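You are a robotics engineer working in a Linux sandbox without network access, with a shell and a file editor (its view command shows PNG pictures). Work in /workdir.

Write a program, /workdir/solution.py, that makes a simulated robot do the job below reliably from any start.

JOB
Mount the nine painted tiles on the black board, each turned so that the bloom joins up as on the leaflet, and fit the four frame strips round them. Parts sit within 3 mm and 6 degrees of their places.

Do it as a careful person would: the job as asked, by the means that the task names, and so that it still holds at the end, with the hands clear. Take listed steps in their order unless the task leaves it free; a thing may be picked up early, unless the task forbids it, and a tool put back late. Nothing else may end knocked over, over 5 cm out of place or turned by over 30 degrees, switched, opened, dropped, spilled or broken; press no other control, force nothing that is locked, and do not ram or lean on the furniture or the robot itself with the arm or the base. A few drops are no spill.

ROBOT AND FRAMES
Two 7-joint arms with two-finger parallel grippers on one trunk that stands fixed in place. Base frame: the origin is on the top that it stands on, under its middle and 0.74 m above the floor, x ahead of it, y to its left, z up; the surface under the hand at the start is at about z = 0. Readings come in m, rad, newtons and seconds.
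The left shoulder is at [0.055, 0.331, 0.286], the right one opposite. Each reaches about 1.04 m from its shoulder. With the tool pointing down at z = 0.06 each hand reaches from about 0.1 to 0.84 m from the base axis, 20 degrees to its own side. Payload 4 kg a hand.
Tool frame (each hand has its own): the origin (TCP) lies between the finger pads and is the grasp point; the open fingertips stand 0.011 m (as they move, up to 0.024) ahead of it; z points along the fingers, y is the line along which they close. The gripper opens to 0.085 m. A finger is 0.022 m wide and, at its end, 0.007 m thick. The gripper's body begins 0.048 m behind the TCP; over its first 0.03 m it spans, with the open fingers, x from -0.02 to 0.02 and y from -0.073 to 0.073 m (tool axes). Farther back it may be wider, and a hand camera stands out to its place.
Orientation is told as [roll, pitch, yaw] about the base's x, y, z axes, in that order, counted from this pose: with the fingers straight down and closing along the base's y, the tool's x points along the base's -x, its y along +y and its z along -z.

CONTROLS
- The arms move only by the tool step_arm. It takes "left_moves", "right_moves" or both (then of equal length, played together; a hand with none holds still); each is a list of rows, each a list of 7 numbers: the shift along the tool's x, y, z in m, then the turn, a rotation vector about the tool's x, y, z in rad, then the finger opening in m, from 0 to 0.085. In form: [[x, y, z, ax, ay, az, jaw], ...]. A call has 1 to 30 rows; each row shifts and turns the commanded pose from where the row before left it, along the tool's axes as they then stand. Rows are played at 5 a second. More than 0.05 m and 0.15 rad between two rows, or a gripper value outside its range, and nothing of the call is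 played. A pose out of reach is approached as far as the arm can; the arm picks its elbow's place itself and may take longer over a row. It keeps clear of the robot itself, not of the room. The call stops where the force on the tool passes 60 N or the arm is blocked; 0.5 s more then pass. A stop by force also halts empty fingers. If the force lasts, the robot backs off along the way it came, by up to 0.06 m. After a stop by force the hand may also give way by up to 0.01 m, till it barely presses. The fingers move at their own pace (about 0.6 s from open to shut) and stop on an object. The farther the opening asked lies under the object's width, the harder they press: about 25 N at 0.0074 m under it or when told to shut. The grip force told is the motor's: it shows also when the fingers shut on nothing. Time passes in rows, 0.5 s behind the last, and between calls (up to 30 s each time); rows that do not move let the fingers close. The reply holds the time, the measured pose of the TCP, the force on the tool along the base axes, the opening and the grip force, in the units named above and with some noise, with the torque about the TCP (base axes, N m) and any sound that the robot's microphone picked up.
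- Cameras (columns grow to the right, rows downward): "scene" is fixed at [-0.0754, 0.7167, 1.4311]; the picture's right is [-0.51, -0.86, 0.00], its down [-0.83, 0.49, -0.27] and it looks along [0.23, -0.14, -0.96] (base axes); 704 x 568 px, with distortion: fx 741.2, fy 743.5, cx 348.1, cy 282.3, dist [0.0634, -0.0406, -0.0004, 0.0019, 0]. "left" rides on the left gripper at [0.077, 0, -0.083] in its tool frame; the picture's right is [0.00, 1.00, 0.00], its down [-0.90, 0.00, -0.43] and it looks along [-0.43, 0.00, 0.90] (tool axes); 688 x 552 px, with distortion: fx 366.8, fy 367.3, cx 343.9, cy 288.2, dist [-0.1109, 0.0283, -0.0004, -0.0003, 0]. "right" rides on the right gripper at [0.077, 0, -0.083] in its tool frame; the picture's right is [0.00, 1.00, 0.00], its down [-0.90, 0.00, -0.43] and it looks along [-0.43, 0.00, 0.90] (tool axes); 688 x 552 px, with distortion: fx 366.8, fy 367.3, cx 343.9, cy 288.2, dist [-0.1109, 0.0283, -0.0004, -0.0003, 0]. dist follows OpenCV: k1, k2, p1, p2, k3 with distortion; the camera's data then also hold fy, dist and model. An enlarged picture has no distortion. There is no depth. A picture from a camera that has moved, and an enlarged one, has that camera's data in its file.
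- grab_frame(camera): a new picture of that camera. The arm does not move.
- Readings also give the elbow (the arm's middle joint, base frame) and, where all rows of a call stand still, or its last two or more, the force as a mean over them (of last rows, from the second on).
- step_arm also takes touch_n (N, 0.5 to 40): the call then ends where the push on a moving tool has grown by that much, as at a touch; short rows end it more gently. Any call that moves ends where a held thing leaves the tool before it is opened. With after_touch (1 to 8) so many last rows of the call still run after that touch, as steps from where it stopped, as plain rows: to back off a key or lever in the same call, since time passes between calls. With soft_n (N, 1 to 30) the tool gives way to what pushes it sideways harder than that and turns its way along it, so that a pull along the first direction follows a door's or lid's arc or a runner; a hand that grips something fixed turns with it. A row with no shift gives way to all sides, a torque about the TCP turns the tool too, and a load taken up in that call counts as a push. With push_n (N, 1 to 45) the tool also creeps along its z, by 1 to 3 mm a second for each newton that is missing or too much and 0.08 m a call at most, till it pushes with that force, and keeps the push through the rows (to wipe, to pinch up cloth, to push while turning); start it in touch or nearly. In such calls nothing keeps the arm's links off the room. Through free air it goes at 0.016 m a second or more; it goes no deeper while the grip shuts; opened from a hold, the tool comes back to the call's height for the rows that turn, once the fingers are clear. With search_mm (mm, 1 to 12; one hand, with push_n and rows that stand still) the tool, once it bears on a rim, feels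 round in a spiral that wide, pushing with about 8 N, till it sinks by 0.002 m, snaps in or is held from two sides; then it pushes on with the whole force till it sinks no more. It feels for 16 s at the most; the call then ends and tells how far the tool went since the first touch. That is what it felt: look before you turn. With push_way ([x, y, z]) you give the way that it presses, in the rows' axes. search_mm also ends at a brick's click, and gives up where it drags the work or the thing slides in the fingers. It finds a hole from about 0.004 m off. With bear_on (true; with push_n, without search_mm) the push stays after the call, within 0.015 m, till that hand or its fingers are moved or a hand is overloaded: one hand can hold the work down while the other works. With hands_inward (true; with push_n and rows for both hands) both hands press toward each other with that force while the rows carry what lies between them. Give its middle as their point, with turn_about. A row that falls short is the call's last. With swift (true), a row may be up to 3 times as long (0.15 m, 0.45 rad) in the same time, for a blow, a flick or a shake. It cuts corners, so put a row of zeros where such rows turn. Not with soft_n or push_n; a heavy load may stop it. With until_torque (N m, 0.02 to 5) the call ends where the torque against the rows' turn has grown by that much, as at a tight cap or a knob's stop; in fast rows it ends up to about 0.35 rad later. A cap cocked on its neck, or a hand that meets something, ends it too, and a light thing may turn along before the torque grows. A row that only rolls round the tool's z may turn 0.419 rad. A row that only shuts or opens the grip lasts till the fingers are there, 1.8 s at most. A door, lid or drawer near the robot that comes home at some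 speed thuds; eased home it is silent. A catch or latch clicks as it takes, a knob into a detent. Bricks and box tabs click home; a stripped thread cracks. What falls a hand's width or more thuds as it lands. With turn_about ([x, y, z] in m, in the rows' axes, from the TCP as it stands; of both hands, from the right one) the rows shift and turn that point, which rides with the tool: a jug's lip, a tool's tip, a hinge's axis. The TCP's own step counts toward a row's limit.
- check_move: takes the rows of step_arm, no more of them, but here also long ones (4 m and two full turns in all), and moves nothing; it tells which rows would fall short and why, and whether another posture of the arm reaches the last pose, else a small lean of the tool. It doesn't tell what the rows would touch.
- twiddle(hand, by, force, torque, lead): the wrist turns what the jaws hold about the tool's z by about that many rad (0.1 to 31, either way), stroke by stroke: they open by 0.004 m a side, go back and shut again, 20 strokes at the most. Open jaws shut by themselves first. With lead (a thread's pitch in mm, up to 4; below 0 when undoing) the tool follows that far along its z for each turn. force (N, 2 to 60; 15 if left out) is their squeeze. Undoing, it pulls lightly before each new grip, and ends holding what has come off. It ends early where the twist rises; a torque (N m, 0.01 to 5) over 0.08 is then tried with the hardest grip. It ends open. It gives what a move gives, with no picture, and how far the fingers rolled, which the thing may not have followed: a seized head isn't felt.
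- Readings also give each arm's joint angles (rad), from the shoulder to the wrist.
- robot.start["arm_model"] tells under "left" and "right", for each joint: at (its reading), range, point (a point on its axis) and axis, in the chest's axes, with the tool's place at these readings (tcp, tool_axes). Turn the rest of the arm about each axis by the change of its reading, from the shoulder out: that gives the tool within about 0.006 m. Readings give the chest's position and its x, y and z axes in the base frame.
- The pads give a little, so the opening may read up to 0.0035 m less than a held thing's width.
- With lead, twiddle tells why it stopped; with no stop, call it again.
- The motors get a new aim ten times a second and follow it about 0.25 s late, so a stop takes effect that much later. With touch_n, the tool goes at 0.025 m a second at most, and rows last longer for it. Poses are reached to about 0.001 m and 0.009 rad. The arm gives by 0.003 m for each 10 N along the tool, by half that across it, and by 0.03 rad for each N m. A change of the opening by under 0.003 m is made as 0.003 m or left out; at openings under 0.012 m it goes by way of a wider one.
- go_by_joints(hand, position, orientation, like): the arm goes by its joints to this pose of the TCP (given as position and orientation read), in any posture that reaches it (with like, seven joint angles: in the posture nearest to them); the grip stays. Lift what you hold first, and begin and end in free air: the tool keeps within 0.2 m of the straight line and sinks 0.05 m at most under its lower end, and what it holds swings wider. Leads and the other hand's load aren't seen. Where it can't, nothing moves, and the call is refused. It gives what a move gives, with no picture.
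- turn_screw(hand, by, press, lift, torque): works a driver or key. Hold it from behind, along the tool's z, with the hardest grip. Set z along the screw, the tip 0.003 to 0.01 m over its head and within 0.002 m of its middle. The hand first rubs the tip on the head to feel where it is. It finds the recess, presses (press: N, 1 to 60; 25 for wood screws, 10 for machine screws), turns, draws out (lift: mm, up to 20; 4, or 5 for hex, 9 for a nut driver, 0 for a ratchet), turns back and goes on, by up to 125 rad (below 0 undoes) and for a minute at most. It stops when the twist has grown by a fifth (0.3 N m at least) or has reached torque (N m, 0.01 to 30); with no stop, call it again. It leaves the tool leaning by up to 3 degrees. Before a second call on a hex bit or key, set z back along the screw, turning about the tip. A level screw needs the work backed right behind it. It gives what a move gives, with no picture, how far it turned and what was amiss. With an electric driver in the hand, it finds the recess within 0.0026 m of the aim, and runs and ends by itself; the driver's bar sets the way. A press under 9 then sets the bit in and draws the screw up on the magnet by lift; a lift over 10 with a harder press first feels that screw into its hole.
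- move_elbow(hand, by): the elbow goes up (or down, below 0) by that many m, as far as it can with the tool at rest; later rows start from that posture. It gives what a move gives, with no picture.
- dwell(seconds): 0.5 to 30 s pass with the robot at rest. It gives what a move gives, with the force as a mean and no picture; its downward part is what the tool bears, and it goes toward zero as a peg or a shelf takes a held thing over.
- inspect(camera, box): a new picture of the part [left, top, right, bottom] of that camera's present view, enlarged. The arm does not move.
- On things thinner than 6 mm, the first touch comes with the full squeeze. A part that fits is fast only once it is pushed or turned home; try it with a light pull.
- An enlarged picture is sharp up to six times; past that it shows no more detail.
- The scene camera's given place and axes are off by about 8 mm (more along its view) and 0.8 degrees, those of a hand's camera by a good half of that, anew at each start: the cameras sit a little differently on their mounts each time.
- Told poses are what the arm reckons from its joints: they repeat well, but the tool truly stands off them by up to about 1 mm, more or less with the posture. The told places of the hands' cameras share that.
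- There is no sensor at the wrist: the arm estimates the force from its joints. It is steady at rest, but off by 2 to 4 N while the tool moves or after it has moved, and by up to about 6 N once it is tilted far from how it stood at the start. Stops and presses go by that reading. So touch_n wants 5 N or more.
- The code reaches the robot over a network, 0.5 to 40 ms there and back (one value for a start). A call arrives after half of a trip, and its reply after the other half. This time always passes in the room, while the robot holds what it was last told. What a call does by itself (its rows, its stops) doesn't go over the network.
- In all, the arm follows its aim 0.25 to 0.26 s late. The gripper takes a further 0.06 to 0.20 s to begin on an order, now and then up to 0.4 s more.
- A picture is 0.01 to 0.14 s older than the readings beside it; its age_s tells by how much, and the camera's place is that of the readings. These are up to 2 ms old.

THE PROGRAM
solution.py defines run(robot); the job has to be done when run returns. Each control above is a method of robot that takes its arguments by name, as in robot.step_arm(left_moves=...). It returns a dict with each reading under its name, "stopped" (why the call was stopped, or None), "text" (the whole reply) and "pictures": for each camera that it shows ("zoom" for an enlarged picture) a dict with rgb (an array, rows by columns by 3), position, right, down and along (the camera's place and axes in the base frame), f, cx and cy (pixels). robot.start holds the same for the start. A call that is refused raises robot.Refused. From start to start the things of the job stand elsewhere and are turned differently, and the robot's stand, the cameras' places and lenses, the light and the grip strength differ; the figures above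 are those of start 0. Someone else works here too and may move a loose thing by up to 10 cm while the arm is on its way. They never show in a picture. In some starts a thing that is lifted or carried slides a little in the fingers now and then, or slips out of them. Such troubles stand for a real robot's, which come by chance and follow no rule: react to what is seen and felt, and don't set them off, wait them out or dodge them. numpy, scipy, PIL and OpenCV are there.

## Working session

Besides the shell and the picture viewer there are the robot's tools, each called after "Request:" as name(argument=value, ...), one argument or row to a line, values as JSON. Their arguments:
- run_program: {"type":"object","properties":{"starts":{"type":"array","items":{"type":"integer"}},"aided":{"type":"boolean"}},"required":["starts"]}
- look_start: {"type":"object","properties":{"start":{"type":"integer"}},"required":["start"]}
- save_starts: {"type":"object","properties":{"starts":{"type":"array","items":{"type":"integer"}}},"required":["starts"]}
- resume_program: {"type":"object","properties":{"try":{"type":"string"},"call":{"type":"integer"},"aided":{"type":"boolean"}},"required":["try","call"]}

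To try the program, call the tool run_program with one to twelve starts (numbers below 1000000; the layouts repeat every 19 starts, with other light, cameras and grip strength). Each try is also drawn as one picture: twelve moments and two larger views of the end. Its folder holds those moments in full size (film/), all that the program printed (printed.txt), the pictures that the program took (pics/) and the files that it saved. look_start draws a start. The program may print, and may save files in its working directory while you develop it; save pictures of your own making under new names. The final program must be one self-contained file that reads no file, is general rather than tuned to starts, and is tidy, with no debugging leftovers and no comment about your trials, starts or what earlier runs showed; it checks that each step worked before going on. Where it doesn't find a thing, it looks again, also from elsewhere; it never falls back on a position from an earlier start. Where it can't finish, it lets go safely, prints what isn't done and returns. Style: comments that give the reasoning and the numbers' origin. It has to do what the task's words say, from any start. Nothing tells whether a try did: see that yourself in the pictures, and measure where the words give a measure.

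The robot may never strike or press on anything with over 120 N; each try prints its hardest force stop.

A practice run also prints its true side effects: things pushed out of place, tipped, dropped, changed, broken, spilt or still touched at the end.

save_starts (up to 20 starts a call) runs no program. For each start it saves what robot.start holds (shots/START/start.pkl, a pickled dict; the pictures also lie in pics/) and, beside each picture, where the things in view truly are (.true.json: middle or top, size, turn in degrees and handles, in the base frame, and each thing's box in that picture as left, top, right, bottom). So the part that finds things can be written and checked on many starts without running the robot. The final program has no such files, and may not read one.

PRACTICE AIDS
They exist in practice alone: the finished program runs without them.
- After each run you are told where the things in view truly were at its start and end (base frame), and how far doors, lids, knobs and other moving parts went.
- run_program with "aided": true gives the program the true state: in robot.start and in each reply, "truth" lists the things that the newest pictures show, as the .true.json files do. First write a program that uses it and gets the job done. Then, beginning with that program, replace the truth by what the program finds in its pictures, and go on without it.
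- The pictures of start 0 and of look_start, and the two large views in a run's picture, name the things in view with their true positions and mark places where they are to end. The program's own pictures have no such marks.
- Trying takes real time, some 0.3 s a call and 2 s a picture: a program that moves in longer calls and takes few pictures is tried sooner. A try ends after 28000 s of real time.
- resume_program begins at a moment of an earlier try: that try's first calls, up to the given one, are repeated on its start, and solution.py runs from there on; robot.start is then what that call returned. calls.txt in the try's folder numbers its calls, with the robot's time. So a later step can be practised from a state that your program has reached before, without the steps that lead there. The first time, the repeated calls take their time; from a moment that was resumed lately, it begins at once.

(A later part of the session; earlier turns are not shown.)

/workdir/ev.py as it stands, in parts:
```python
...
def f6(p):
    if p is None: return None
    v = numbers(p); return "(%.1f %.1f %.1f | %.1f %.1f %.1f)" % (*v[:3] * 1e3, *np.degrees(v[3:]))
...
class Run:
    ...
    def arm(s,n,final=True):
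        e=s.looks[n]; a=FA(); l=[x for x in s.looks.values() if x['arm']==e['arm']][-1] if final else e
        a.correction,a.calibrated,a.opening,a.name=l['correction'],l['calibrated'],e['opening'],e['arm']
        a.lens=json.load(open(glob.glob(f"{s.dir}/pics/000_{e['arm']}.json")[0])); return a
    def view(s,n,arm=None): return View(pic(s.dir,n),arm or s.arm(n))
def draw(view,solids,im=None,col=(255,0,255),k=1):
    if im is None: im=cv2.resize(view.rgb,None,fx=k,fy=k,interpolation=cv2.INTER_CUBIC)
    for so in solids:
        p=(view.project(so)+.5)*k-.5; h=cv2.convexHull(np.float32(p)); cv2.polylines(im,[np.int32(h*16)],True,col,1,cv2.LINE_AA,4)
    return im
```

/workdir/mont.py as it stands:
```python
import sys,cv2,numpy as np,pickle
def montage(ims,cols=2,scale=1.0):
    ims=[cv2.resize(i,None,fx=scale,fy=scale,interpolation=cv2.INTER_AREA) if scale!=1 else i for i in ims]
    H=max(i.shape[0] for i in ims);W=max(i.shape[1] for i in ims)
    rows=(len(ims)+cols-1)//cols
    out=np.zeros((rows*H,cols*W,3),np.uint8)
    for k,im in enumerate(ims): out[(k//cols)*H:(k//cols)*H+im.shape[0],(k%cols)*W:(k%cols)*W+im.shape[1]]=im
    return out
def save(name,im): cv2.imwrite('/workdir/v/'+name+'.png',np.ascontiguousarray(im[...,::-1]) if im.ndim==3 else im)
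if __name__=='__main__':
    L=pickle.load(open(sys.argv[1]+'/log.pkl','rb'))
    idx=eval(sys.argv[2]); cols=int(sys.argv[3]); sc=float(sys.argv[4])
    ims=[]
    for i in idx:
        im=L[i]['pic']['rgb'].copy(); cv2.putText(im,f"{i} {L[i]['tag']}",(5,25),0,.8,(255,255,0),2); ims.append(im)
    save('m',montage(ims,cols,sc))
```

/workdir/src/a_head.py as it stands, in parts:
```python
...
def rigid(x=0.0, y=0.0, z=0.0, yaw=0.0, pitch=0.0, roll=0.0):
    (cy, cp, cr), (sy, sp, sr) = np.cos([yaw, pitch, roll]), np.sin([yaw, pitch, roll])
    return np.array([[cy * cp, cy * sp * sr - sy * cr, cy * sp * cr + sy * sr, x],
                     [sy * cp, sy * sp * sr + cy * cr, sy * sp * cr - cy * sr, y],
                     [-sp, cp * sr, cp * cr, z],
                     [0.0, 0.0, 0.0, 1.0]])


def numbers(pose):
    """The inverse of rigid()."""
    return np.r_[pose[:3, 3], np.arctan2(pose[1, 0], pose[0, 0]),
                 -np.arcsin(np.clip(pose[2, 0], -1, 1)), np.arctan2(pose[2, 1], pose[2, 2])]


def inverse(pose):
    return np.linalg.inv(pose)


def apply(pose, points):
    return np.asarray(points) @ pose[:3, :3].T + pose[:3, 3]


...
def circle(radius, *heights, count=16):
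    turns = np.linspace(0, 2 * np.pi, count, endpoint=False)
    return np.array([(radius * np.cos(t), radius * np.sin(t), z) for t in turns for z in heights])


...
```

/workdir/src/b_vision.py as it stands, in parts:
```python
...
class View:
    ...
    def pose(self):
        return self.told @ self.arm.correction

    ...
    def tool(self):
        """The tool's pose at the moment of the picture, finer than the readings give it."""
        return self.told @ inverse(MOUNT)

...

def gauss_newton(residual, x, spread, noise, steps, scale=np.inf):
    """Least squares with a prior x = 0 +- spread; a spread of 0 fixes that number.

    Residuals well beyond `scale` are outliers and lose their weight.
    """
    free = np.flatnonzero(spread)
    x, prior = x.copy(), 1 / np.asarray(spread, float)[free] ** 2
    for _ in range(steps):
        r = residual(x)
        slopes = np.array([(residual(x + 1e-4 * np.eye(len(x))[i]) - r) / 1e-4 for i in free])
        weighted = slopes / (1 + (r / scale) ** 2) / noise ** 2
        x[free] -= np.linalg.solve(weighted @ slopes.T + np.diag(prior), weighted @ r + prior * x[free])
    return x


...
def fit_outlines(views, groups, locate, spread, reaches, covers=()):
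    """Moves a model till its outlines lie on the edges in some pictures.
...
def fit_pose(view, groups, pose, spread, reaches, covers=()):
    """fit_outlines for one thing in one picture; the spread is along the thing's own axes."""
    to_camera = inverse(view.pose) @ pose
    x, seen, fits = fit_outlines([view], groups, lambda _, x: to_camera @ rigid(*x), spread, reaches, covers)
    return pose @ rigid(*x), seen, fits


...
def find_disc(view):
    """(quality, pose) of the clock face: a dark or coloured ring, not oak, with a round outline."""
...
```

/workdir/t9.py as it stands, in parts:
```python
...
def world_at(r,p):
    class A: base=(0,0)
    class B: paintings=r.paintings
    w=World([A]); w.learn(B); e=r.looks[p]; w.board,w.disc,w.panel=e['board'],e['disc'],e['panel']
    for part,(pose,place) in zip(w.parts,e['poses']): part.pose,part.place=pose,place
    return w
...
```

```bash
cd /workdir; python3 - <<'E'
from ev import *
r=Run('016_start193'); last=None
for p,e in r.looks.items():
    t=[(t['name'][:9],t['centre'],t['yaw'],t['tilt']) for t in e['truth'] or [] if 'clock' in t['name']]
    if t and t!=last: print(p,e['n'],t,f6(e['disc'])); last=t
E
grep -E "strip" runs/016_start193/dev.txt | grep -E "PLAN|found" | cut -c1-170 | head -24
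```

```text
1 7 [('painted c', [0.358, -0.535, 0.048], -90.0, 0)] None
91 427 [('painted c', [0.361, -0.547, 0.048], -89.0, 0)] (361.4 -538.8 4.8 | 0.0 -0.0 0.0)
[94 p28 131s] found strip1 (388.1 -442.0 11.0 | -167.5 -0.0 0.0) true(386 -440 11 | -168 t0)
[94 p28 131s] found strip2 (439.3 -179.3 11.0 | 172.0 -0.0 0.0) true(436 -180 11 | 172 t0)
[94 p28 131s] found strip3 (362.8 -236.7 11.0 | -178.3 -0.0 0.0) true(362 -237 11 | -179 t0)
[94 p28 131s] found strip4 (305.7 -296.6 11.0 | -8.9 -0.0 0.0) true(302 -298 11 | -9 t0)
[381 p82 360s] PLAN strip1 True right (-70.0 0.0 24.5 | 0.0 -0.0 0.0) 0.036 3 (363.6 -122.5 24.0 | -179.9 -0.0 0.0) lift [0.   0.02]
[439 p92 411s] found strip1 (386.7 -440.6 11.0 | -167.3 -0.0 0.0) true(386 -440 11 | -168 t0)
[443 p93 414s] PLAN strip2 True right (0.0 0.0 24.5 | 0.0 -0.0 0.0) 0.036 3 (366.3 -121.3 24.0 | -179.5 -0.0 0.0) lift [0. 0.]
[467 p98 432s] PLAN strip3 True right (0.0 0.0 24.5 | 0.0 -0.0 0.0) 0.036 2 (250.6 -9.7 24.0 | 90.5 -0.0 0.0) lift [0. 0.]
[490 p103 456s] PLAN strip3 True None
[491 p103 458s] PLAN strip4 True right (20.0 -0.0 24.5 | 180.0 -0.0 0.0) 0.036 2 (252.2 -9.5 24.0 | 90.7 -0.0 0.0) lift [0. 0.]
[561 p113 567s] found strip4 (302.8 -297.8 11.0 | -9.1 -0.0 0.0) true(302 -297 11 | -10 t0)
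[564 p114 574s] PLAN strip3 True None
[565 p114 577s] PLAN strip1 True right (-70.0 0.0 24.5 | 180.0 -0.0 0.0) 0.036 0 (478.2 -7.2 24.0 | -89.5 -0.0 0.0) lift [0.   0.02]
[616 p123 657s] PLAN strip3 True None
[616 p123 665s] PLAN strip1 True None
[617 p123 670s] PLAN strip4 True right (20.0 0.0 24.5 | 0.0 -0.0 0.0) 0.036 2 (250.9 -15.5 24.0 | 89.7 -0.0 0.0) lift [0. 0.]
[690 p133 795s] found strip4 (303.1 -297.3 11.0 | -9.2 -0.0 0.0) true(302 -298 11 | -10 t0)
[703 p137 812s] PLAN strip3 True None
[703 p137 816s] PLAN strip1 True None
[709 p137 823s] PLAN strip4 True left (0.0 0.0 24.5 | 0.0 -0.0 0.0) 0.036 0 (472.4 -13.5 24.0 | -90.2 -0.0 0.0) lift [0. 0.]
[788 p147 949s] found strip4 (302.1 -298.4 11.0 | -9.4 -0.0 0.0) true(302 -298 11 | -10 t0)
[791 p148 958s] PLAN strip3 True None
[792 p148 964s] PLAN strip1 True left (0.0 0.0 30.5 | 0.0 -0.0 0.0) 0.026 0 (470.9 -15.3 24.0 | -90.6 -0.0 0.0) lift [0. 0.]
[795 p149 974s] PLAN strip3 True None
```

```bash
cd /workdir; awk -F'[][ ]' '$2>=381 && $2<=440' runs/016_start193/dev.txt | cut -c1-190; python3 - <<'E'
from t9 import *
r=Run('016_start193')
for p in range(1,15):
    v=r.view(p); q,pose=find_disc(v); v0=r.view(p,r.arm(p,final=False)); q0,pose0=find_disc(v0)
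    if q or q0: print(p,q,f6(pose),'uncal',q0,f6(pose0))
ims=[]
for p in (83,84):
    v=r.view(p); w=world_at(r,p); ims.append(draw(v,[apply(w.disc,circle(DISC_RADIUS,DISC_TOP,count=64))])); print([ (t['name'],t['centre']) for t in r.looks[p]['truth']][-4:])
save('m',np.hstack(ims))
E
```

```text
[381 p82 360s] PLAN strip1 True right (-70.0 0.0 24.5 | 0.0 -0.0 0.0) 0.036 3 (363.6 -122.5 24.0 | -179.9 -0.0 0.0) lift [0.   0.02]
[386 p83 363s]   track strip1 True (386.1 -441.2 11.0 | -167.3 -0.0 0.0) true(386 -440 11 | -168 t0) [86, 13]/[113, 22]
[391 p83 365s]   lower 0.2 0.3 0.0|-1 0 -5 > -0.0 0.1 -0.2|-2 0 -7 
[394 p84 369s]   inhand (386.5 -421.6 58.6 | -167.4 -0.1 -0.1) true(386 -420 58 | -168 t0) g (-70.0 -0.4 24.3 | 0.1 0.2 -0.3) [60, 16]/[60, 16]
[396 p85 373s]   inhand (362.8 -152.6 65.9 | -179.7 1.8 0.2) true(363 -151 69 | 180 t0) g (-71.5 -0.2 25.4 | -0.1 -1.5 -0.8) [62, 16]/[62, 16]
[396 p85 373s]   board True (362.9 -9.5 0.0 | -89.7 -0.0 0.0) true(363 -9 18 | -90 t0) [39, 45]/[61, 67]
[402 p85 378s]   lower 0.3 0.0 0.7|-3 0 -5 > -0.1 -0.9 -0.2|-3 0 -5 
[403 p86 379s]   inhand (363.8 -122.9 30.6 | -179.6 -2.1 -0.4) true(363 -122 30 | 180 t2) g (-69.9 0.0 24.3 | -0.2 0.5 -0.6) [59, 13]/[59, 16]
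[406 p87 382s]   inhand (362.9 -153.4 64.6 | -179.4 1.8 0.2) true(363 -152 68 | 180 t0) g (-71.4 -0.2 25.5 | -0.3 -1.2 -0.8) [59, 16]/[61, 16]
[406 p87 382s]   board True (362.7 -9.5 0.0 | -89.7 -0.0 0.0) true(363 -9 18 | -90 t0) [33, 42]/[60, 66]
[412 p87 387s]   lower -0.9 -0.5 0.8|3 2 1 > -0.3 -0.3 -0.3|3 0 1 
[413 p88 388s]   inhand (364.0 -122.7 30.0 | -179.5 -1.6 0.0) true(364 -122 30 | 180 t2) g (-69.9 0.1 24.2 | -0.3 0.3 -0.8) [60, 13]/[60, 16]
[416 p89 391s]   inhand (362.5 -152.9 65.3 | -179.4 1.5 0.2) true(363 -152 68 | 180 t0) g (-71.4 -0.1 25.4 | -0.4 -1.3 -0.8) [60, 16]/[62, 16]
[416 p89 391s]   board True (362.6 -9.8 0.0 | -89.6 -0.0 0.0) true(363 -9 18 | -90 t0) [41, 41]/[61, 67]
[422 p89 396s]   lower 0.6 0.0 -0.0|1 2 2 > -0.3 -0.8 -0.0|1 2 3 
[423 p90 397s]   inhand (364.0 -123.5 30.2 | -179.5 -1.5 -0.0) true(363 -122 30 | 180 t2) g (-69.9 0.0 24.2 | -0.3 0.3 -0.7) [59, 13]/[59, 16]
[424 p90 398s] TROUBLE in carry_out frame strip 1 would not go down into its place
[427 p91 402s]   inhand (385.7 -441.7 59.6 | -167.5 -0.6 -0.1) true(385 -440 59 | -168 t0) g (-69.8 -0.5 24.2 | -0.3 0.7 -0.3) [56, 16]/[56, 16]
[432 p91 406s]   lower 0.1 0.1 0.5|-4 1 -5 > -0.0 -0.1 2.3|-4 -5 -4 
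[433 p91 407s]   lower  > -0.1 -0.2 25.5|0 4 -1 touch
[439 p92 411s] found strip1 (386.7 -440.6 11.0 | -167.3 -0.0 0.0) true(386 -440 11 | -168 t0)
1 62 (359.1 -534.3 -0.1 | 0.0 -0.0 0.0) uncal 62 (365.8 -540.6 2.9 | 0.0 -0.0 0.0)
2 77 (357.2 -535.5 0.1 | 0.0 -0.0 0.0) uncal 76 (361.4 -538.8 4.8 | 0.0 -0.0 0.0)
3 55 (362.2 -534.7 -0.3 | 0.0 -0.0 0.0) uncal 42 (371.4 -535.8 3.1 | 0.0 -0.0 0.0)
[('oak frame strip', [0.302, -0.298, 0.011]), ('oak frame strip', [0.386, -0.44, 0.011]), ('painted clock face', [0.358, -0.535, 0.048]), ('leaflet', [0.647, -0.76, 0.133])]
[('oak frame strip', [0.302, -0.298, 0.011]), ('oak frame strip', [0.386, -0.42, 0.058]), ('painted clock face', [0.358, -0.535, 0.048]), ('face rest', [0.358, -0.535, 0.023])]
```

View /workdir/v/m.png

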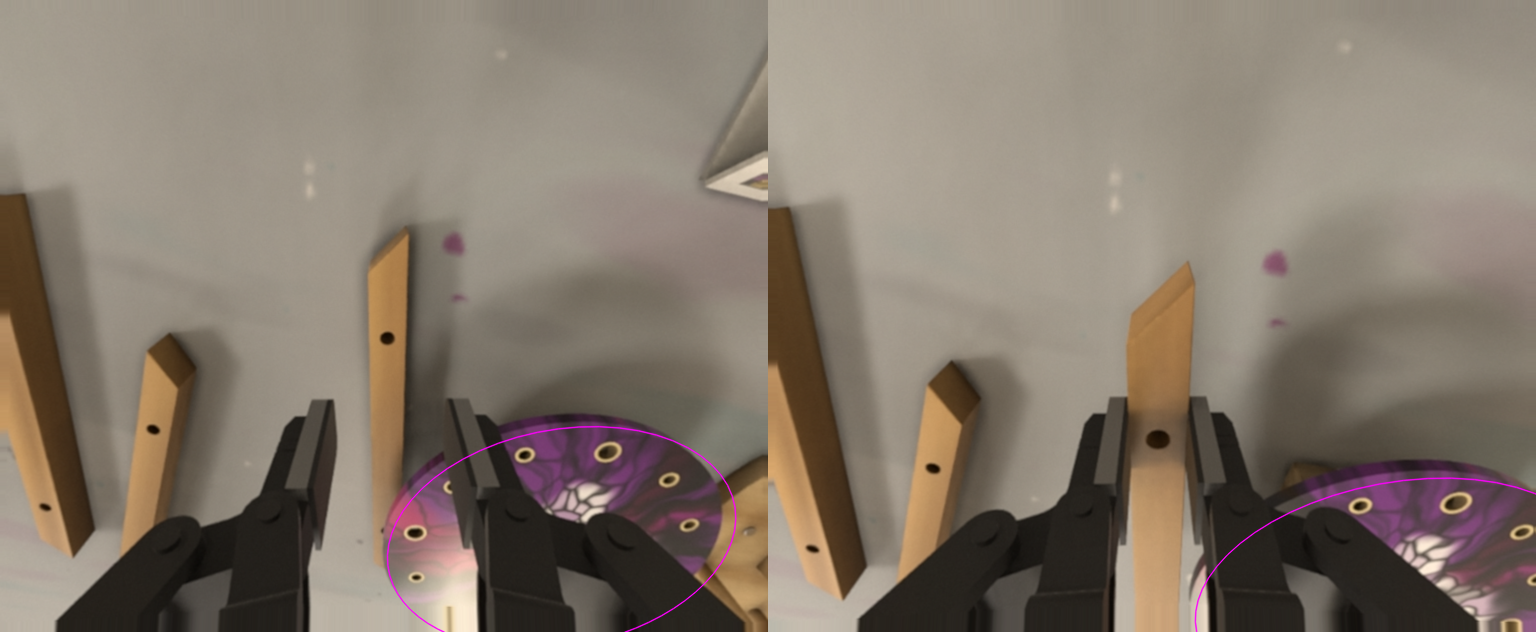

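```bash
cd /workdir; cat > t13.py <<'E'
from t11 import *
import re
G=gauss_newton
def gn(res,x,spread,*a,**k):
    spread=np.array(spread,float); spread[6:]=SW[0]
    x=G(res,x,spread,*a,**k); SW[1]=x[6:]; return x
SW=[1,None]; fit_outlines.__globals__['gauss_newton']=gn
for key in sys.argv[1:]:
    r=Run(key); g0=None
    for line in open(r.dir+'/dev.txt'):
        m=re.match(r'\[\d+ p(\d+) \d+s\] PLAN strip\d \w+ \w+ \(([^)]*)\)',line)
        if m: e=np.array([float(x) for x in m[2].replace('|','').split()]); g0=rigid(*e[:3]/1e3,*np.radians(e[3:]))@DOWN; k=0
        m=re.match(r'\[\d+ p(\d+) \d+s\]\s+inhand \(([^)]*)\) true\(([^)]*)\)',line)
        if not m or g0 is None: continue
        k+=1
        if k>3: continue
        p=int(m[1]); v=r.view(p); pose=v.tool@inverse(g0); T=[float(x) for x in m[3].replace('|','').replace('t','').split()]
        out=f"{p} true dz {T[2]-pose[2,3]*1e3:.1f} t{T[4]:.0f} |"
        for sw,spread in ((1,(0.003,0.001,0,0.01,0,0)),(1,(0.01, 0.001, 0.01, 0.01, 0.2, 0.01)),(.15,(0.01, 0.001, 0.01, 0.01, 0.2, 0))):
            SW[0]=sw; q,seen,fits=fit_pose(v,STRIP_OUTLINES,pose,spread,WIDE); d=numbers(inverse(pose)@q)
            out+=f" x{d[0]*1e3:.1f} z{d[2]*1e3:.1f} p{np.degrees(d[4]):.1f} sw{SW[1][0]:.1f} {fits.sum()}/{seen.sum()} |"
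        print(out)
E
python3 t13.py 016_start193 016_start199 016_start202 | cut -c1-150
```

```text
84 true dz -0.1 t0 | x0.2 z-0.0 p-0.0 sw-0.2 77/77 | x0.1 z0.5 p-0.3 sw-0.2 76/76 | x0.3 z0.0 p-0.1 sw-0.1 77/77 |
85 true dz 0.3 t0 | x0.3 z0.0 p-0.0 sw0.1 76/77 | x0.2 z-0.4 p0.3 sw0.2 76/77 | x0.2 z0.3 p-0.2 sw0.1 75/77 |
86 true dz 0.3 t2 | x0.2 z0.0 p-0.0 sw0.4 75/75 | x0.1 z1.0 p-0.6 sw0.3 71/71 | x-0.1 z1.8 p-1.0 sw0.1 72/72 |
95 true dz 0.0 t0 | x-0.2 z-0.0 p-0.0 sw-0.3 85/96 | x-0.1 z0.2 p-0.1 sw-0.3 89/95 | x-0.1 z-0.0 p-0.3 sw-0.1 89/95 |
96 true dz 0.6 t0 | x-0.2 z0.0 p-0.0 sw-0.1 86/95 | x-0.3 z0.6 p0.1 sw-0.4 94/95 | x-0.2 z0.3 p-0.1 sw-0.1 93/95 |
97 true dz 0.5 t0 | x-0.1 z0.0 p0.0 sw0.4 90/95 | x-0.3 z0.7 p0.2 sw0.1 92/94 | x-0.3 z0.7 p0.2 sw0.0 92/94 |
100 true dz -0.1 t0 | x0.2 z0.0 p0.0 sw-0.2 84/97 | x0.3 z0.6 p-0.3 sw-0.3 95/95 | x0.3 z0.4 p-0.4 sw-0.2 95/95 |
101 true dz -0.2 t0 | x0.3 z0.0 p-0.0 sw0.0 75/96 | x0.1 z1.0 p0.0 sw-0.4 87/94 | x0.3 z0.6 p-0.1 sw-0.1 87/94 |
102 true dz -0.2 t0 | x0.3 z0.0 p0.0 sw0.5 80/96 | x0.1 z1.0 p0.0 sw0.2 87/94 | x0.1 z1.1 p0.1 sw0.1 86/94 |
105 true dz 0.4 t0 | x-0.1 z0.0 p0.0 sw-0.0 94/97 | x0.0 z0.2 p-0.3 sw-0.2 95/98 | x0.0 z-0.4 p-0.5 sw-0.1 96/108 |
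106 true dz 0.6 t0 | x-0.1 z0.0 p0.0 sw0.3 93/96 | x0.0 z-1.6 p-1.0 sw0.4 101/115 | x0.0 z-0.9 p-0.8 sw0.1 99/111 |
107 true dz 1.2 t0 | x0.1 z-0.0 p0.0 sw2.0 77/96 | x0.2 z0.3 p-2.3 sw0.5 99/114 | x0.2 z1.8 p-1.6 sw0.1 89/100 |
116 true dz 0.5 t0 | x-0.2 z0.0 p0.0 sw-0.0 70/71 | x-0.0 z0.4 p-0.1 sw-0.2 70/71 | x-0.5 z-0.0 p-0.1 sw0.0 70/71 |
117 true dz 0.7 t0 | x-0.4 z0.0 p-0.0 sw0.1 70/71 | x-0.7 z0.2 p-0.5 sw0.1 69/70 | x-0.5 z0.4 p-0.5 sw0.0 69/70 |
118 true dz 0.6 t0 | x-0.4 z0.0 p-0.0 sw0.9 60/71 | x-1.1 z0.4 p-1.1 sw0.8 71/71 | x0.4 z2.2 p-1.3 sw0.1 68/69 |
125 true dz -0.7 t0 | x-0.1 z-0.0 p-0.0 sw-0.5 80/94 | x-0.2 z0.3 p-0.4 sw-0.5 86/92 | x-0.2 z-0.1 p-0.6 sw-0.2 87/94 |
126 true dz -3.3 t2 | x0.6 z0.0 p0.0 sw-1.6 70/96 | x0.4 z-2.5 p-2.3 sw-0.5 87/92 | x0.5 z-2.8 p-2.5 sw-0.2 88/92 |
127 true dz -2.3 t0 | x0.4 z0.0 p0.0 sw2.6 69/94 | x0.4 z1.2 p0.4 sw1.9 70/92 | x0.3 z2.8 p1.8 sw0.2 67/91 |
139 true dz -0.1 t0 | x-0.5 z0.0 p0.0 sw-0.3 86/92 | x-0.6 z0.3 p0.0 sw-0.5 90/91 | x-0.5 z0.0 p-0.1 sw-0.2 92/92 |
140 true dz -0.4 t1 | x-0.3 z0.0 p0.0 sw-0.2 93/93 | x-0.5 z0.6 p0.4 sw-0.5 90/91 | x-0.4 z0.2 p0.1 sw-0.2 91/91 |
141 true dz 1.3 t0 | x0.2 z0.0 p-0.0 sw1.3 69/92 | x-0.3 z1.9 p1.6 sw-0.2 88/92 | x-0.2 z1.7 p1.5 sw-0.0 88/92 |
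151 true dz -0.4 t0 | x-0.2 z0.0 p-0.0 sw-0.2 84/95 | x-0.1 z0.7 p-0.1 sw-0.5 90/92 | x-0.2 z0.4 p0.1 sw-0.2 93/94 |
152 true dz -0.5 t0 | x-0.2 z0.0 p0.0 sw0.0 85/93 | x0.0 z1.1 p-0.4 sw-0.5 91/91 | x-0.0 z0.7 p-0.2 sw-0.2 92/92 |
153 true dz 1.1 t0 | x-0.5 z0.0 p-0.0 sw1.5 68/93 | x0.1 z2.4 p-1.6 sw-0.2 89/91 | x0.0 z2.2 p-1.4 sw-0.0 91/92 |
165 true dz 0.2 t0 | x0.9 z0.0 p0.0 sw-0.3 86/93 | x1.0 z0.7 p-0.1 sw-0.5 92/92 | x0.9 z0.3 p0.2 sw-0.2 93/93 |
171 true dz -0.5 t0 | x-0.5 z0.0 p-0.0 sw-0.3 73/81 | x-0.6 z0.1 p-0.7 sw-0.2 80/80 | x-0.6 z0.0 p-0.8 sw-0.1 80/80 |
172 true dz -1.9 t1 | x0.0 z0.0 p0.0 sw-0.6 70/79 | x-0.3 z-1.4 p-0.8 sw0.1 81/83 | x-0.3 z-1.3 p-0.8 sw0.0 83/83 |
173 true dz -0.2 t0 | x0.4 z0.0 p0.0 sw-0.5 58/79 | x-0.1 z-0.8 p-3.8 sw0.6 74/74 | x0.3 z1.7 p-4.6 sw0.1 72/72 |
220 true dz -1.4 t3 | x-1.6 z-0.0 p-0.0 sw-1.3 69/94 | x-1.2 z-1.0 p-1.2 sw-0.7 86/94 | x-1.0 z-1.7 p-1.5 sw-0.2 80/96 |
221 true dz -1.0 t5 | x-1.7 z0.0 p-0.0 sw-0.8 81/94 | x-1.5 z-0.2 p-0.6 sw-0.6 92/94 | x-1.3 z-0.9 p-1.0 sw-0.2 89/94 |
222 true dz 0.5 t0 | x-1.2 z0.0 p0.0 sw0.4 74/92 | x-1.4 z1.3 p0.2 sw-0.2 90/94 | x-1.3 z1.1 p0.1 sw-0.0 90/94 |
81 true dz 0.2 t0 | x0.8 z0.0 p-0.0 sw-0.4 82/101 | x0.8 z-0.8 p-0.1 sw-0.1 98/101 | x0.8 z-0.9 p-0.1 sw-0.1 98/101 |
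82 true dz -0.9 t1 | x1.0 z0.0 p-0.0 sw-0.4 79/101 | x1.1 z-0.3 p-0.5 sw-0.5 91/102 | x1.0 z-0.7 p-0.2 sw-0.2 90/102 |
83 true dz -0.6 t0 | x1.0 z0.0 p0.0 sw-0.3 76/100 | x1.1 z-0.5 p-0.4 sw-0.2 95/102 | x1.0 z-0.6 p-0.3 sw-0.1 95/102 |
86 true dz 1.3 t0 | x0.1 z0.0 p0.0 sw-0.3 94/99 | x0.2 z0.4 p-0.3 sw-0.5 94/99 | x0.1 z0.1 p-0.1 sw-0.3 94/99 |
87 true dz 1.3 t1 | x0.1 z-0.0 p-0.0 sw-0.1 94/99 | x0.2 z0.5 p-0.4 sw-0.3 95/99 | x0.2 z0.3 p-0.3 sw-0.2 95/99 |
88 true dz 0.3 t1 | x0.1 z0.0 p0.0 sw-0.3 93/99 | x0.2 z0.4 p-0.3 sw-0.5 94/99 | x0.1 z0.1 p-0.1 sw-0.3 94/99 |
95 true dz 0.2 t0 | x0.1 z0.0 p0.0 sw-0.2 144/146 | x0.8 z-0.6 p-0.2 sw-0.0 145/145 | x0.8 z-0.6 p-0.2 sw0.0 144/145 |
96 true dz 0.3 t0 | x-0.0 z0.0 p0.0 sw-0.2 136/147 | x0.4 z-0.3 p-0.1 sw-0.1 136/147 | x0.3 z-0.3 p-0.1 sw-0.1 136/147 |
97 true dz 0.7 t0 | x-0.2 z-0.0 p-0.0 sw-0.0 125/147 | x0.0 z-0.2 p0.0 sw0.0 125/147 | x0.1 z-0.2 p0.0 sw0.0 125/147 |
100 true dz 0.5 t0 | x-0.8 z0.0 p-0.0 sw-0.7 89/96 | x-0.7 z-0.2 p0.2 sw-0.7 96/98 | x-0.5 z-1.0 p-0.3 sw-0.2 96/98 |
101 true dz 0.5 t0 | x-0.8 z0.0 p0.0 sw-0.3 89/96 | x-0.8 z-0.1 p0.3 sw-0.4 97/97 | x-0.7 z-0.5 p0.0 sw-0.1 98/98 |
102 true dz 0.5 t1 | x-0.6 z0.0 p-0.0 sw-0.1 84/96 | x-0.6 z-0.5 p0.1 sw0.0 95/98 | x-0.6 z-0.5 p0.1 sw0.0 95/98 |
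105 true dz -0.1 t0 | x-0.6 z-0.0 p0.0 sw-0.5 91/96 | x-0.6 z-0.4 p0.1 sw-0.4 96/97 | x-0.4 z-0.8 p-0.2 sw-0.1 96/98 |
106 true dz -0.2 t1 | x-0.6 z-0.0 p-0.0 sw-0.4 87/96 | x-0.6 z-0.2 p0.2 sw-0.4 94/97 | x-0.5 z-0.5 p0.0 sw-0.1 96/98 |
107 true dz 0.1 t1 | x-0.4 z0.0 p0.0 sw-0.1 85/96 | x-0.3 z-0.5 p0.1 sw0.1 95/97 | x-0.4 z-0.5 p0.1 sw0.0 96/97 |
89 true dz 0.4 t0 | x0.0 z0.0 p-0.0 sw-0.5 101/103 | x-0.3 z-1.0 p0.5 sw-0.1 104/105 | x-0.3 z-1.0 p0.5 sw-0.1 104/105 |
90 true dz 0.6 t0 | x0.3 z0.0 p-0.0 sw-0.7 99/102 | x0.1 z-0.4 p0.1 sw-0.5 101/104 | x-0.2 z-1.0 p0.4 sw-0.2 100/106 |
91 true dz -0.2 t1 | x-0.0 z-0.0 p0.0 sw-0.4 95/103 | x-0.1 z-0.5 p0.0 sw-0.2 102/105 | x-0.2 z-0.8 p0.1 sw-0.1 104/106 |
94 true dz 0.1 t0 | x-0.0 z0.0 p0.0 sw-0.4 91/98 | x0.0 z-0.4 p0.1 sw-0.3 95/98 | x0.1 z-0.7 p-0.0 sw-0.2 94/98 |
95 true dz -1.9 t0 | x-0.1 z0.0 p-0.0 sw-1.0 77/98 | x0.3 z-3.1 p0.1 sw0.0 104/110 | x0.3 z-3.0 p0.1 sw0.0 104/109 |
96 true dz -1.7 t0 | x0.1 z0.0 p-0.0 sw-0.9 77/98 | x0.2 z-2.7 p0.4 sw0.0 107/110 | x0.2 z-2.7 p0.4 sw0.0 107/110 |
99 true dz -0.0 t0 | x-0.0 z-0.0 p0.0 sw-0.5 93/98 | x-0.2 z-0.8 p0.2 sw-0.2 97/98 | x-0.3 z-1.0 p0.3 sw-0.1 98/99 |
100 true dz -0.1 t0 | x0.1 z0.0 p-0.0 sw-0.4 90/98 | x-0.0 z-0.5 p-0.1 sw-0.3 96/98 | x-0.1 z-0.7 p0.1 sw-0.2 96/98 |
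101 true dz 0.1 t1 | x-0.0 z0.0 p0.0 sw-0.1 89/98 | x-0.1 z-0.5 p-0.1 sw0.0 95/98 | x-0.1 z-0.5 p-0.1 sw0.0 96/98 |
104 true dz -0.0 t0 | x-0.3 z0.0 p-0.0 sw-0.6 80/98 | x-0.1 z-1.0 p-0.0 sw-0.3 94/99 | x-0.0 z-1.2 p-0.1 sw-0.2 97/102 |
105 true dz -0.6 t0 | x-0.6 z0.0 p-0.0 sw-0.5 86/98 | x-0.6 z-0.6 p0.2 sw-0.3 97/98 | x-0.5 z-0.9 p0.1 sw-0.2 98/99 |
106 true dz -0.3 t1 | x-0.4 z-0.0 p-0.0 sw-0.2 81/97 | x-0.4 z-0.7 p0.3 sw-0.1 97/99 | x-0.4 z-0.8 p0.2 sw-0.0 96/99 |
```

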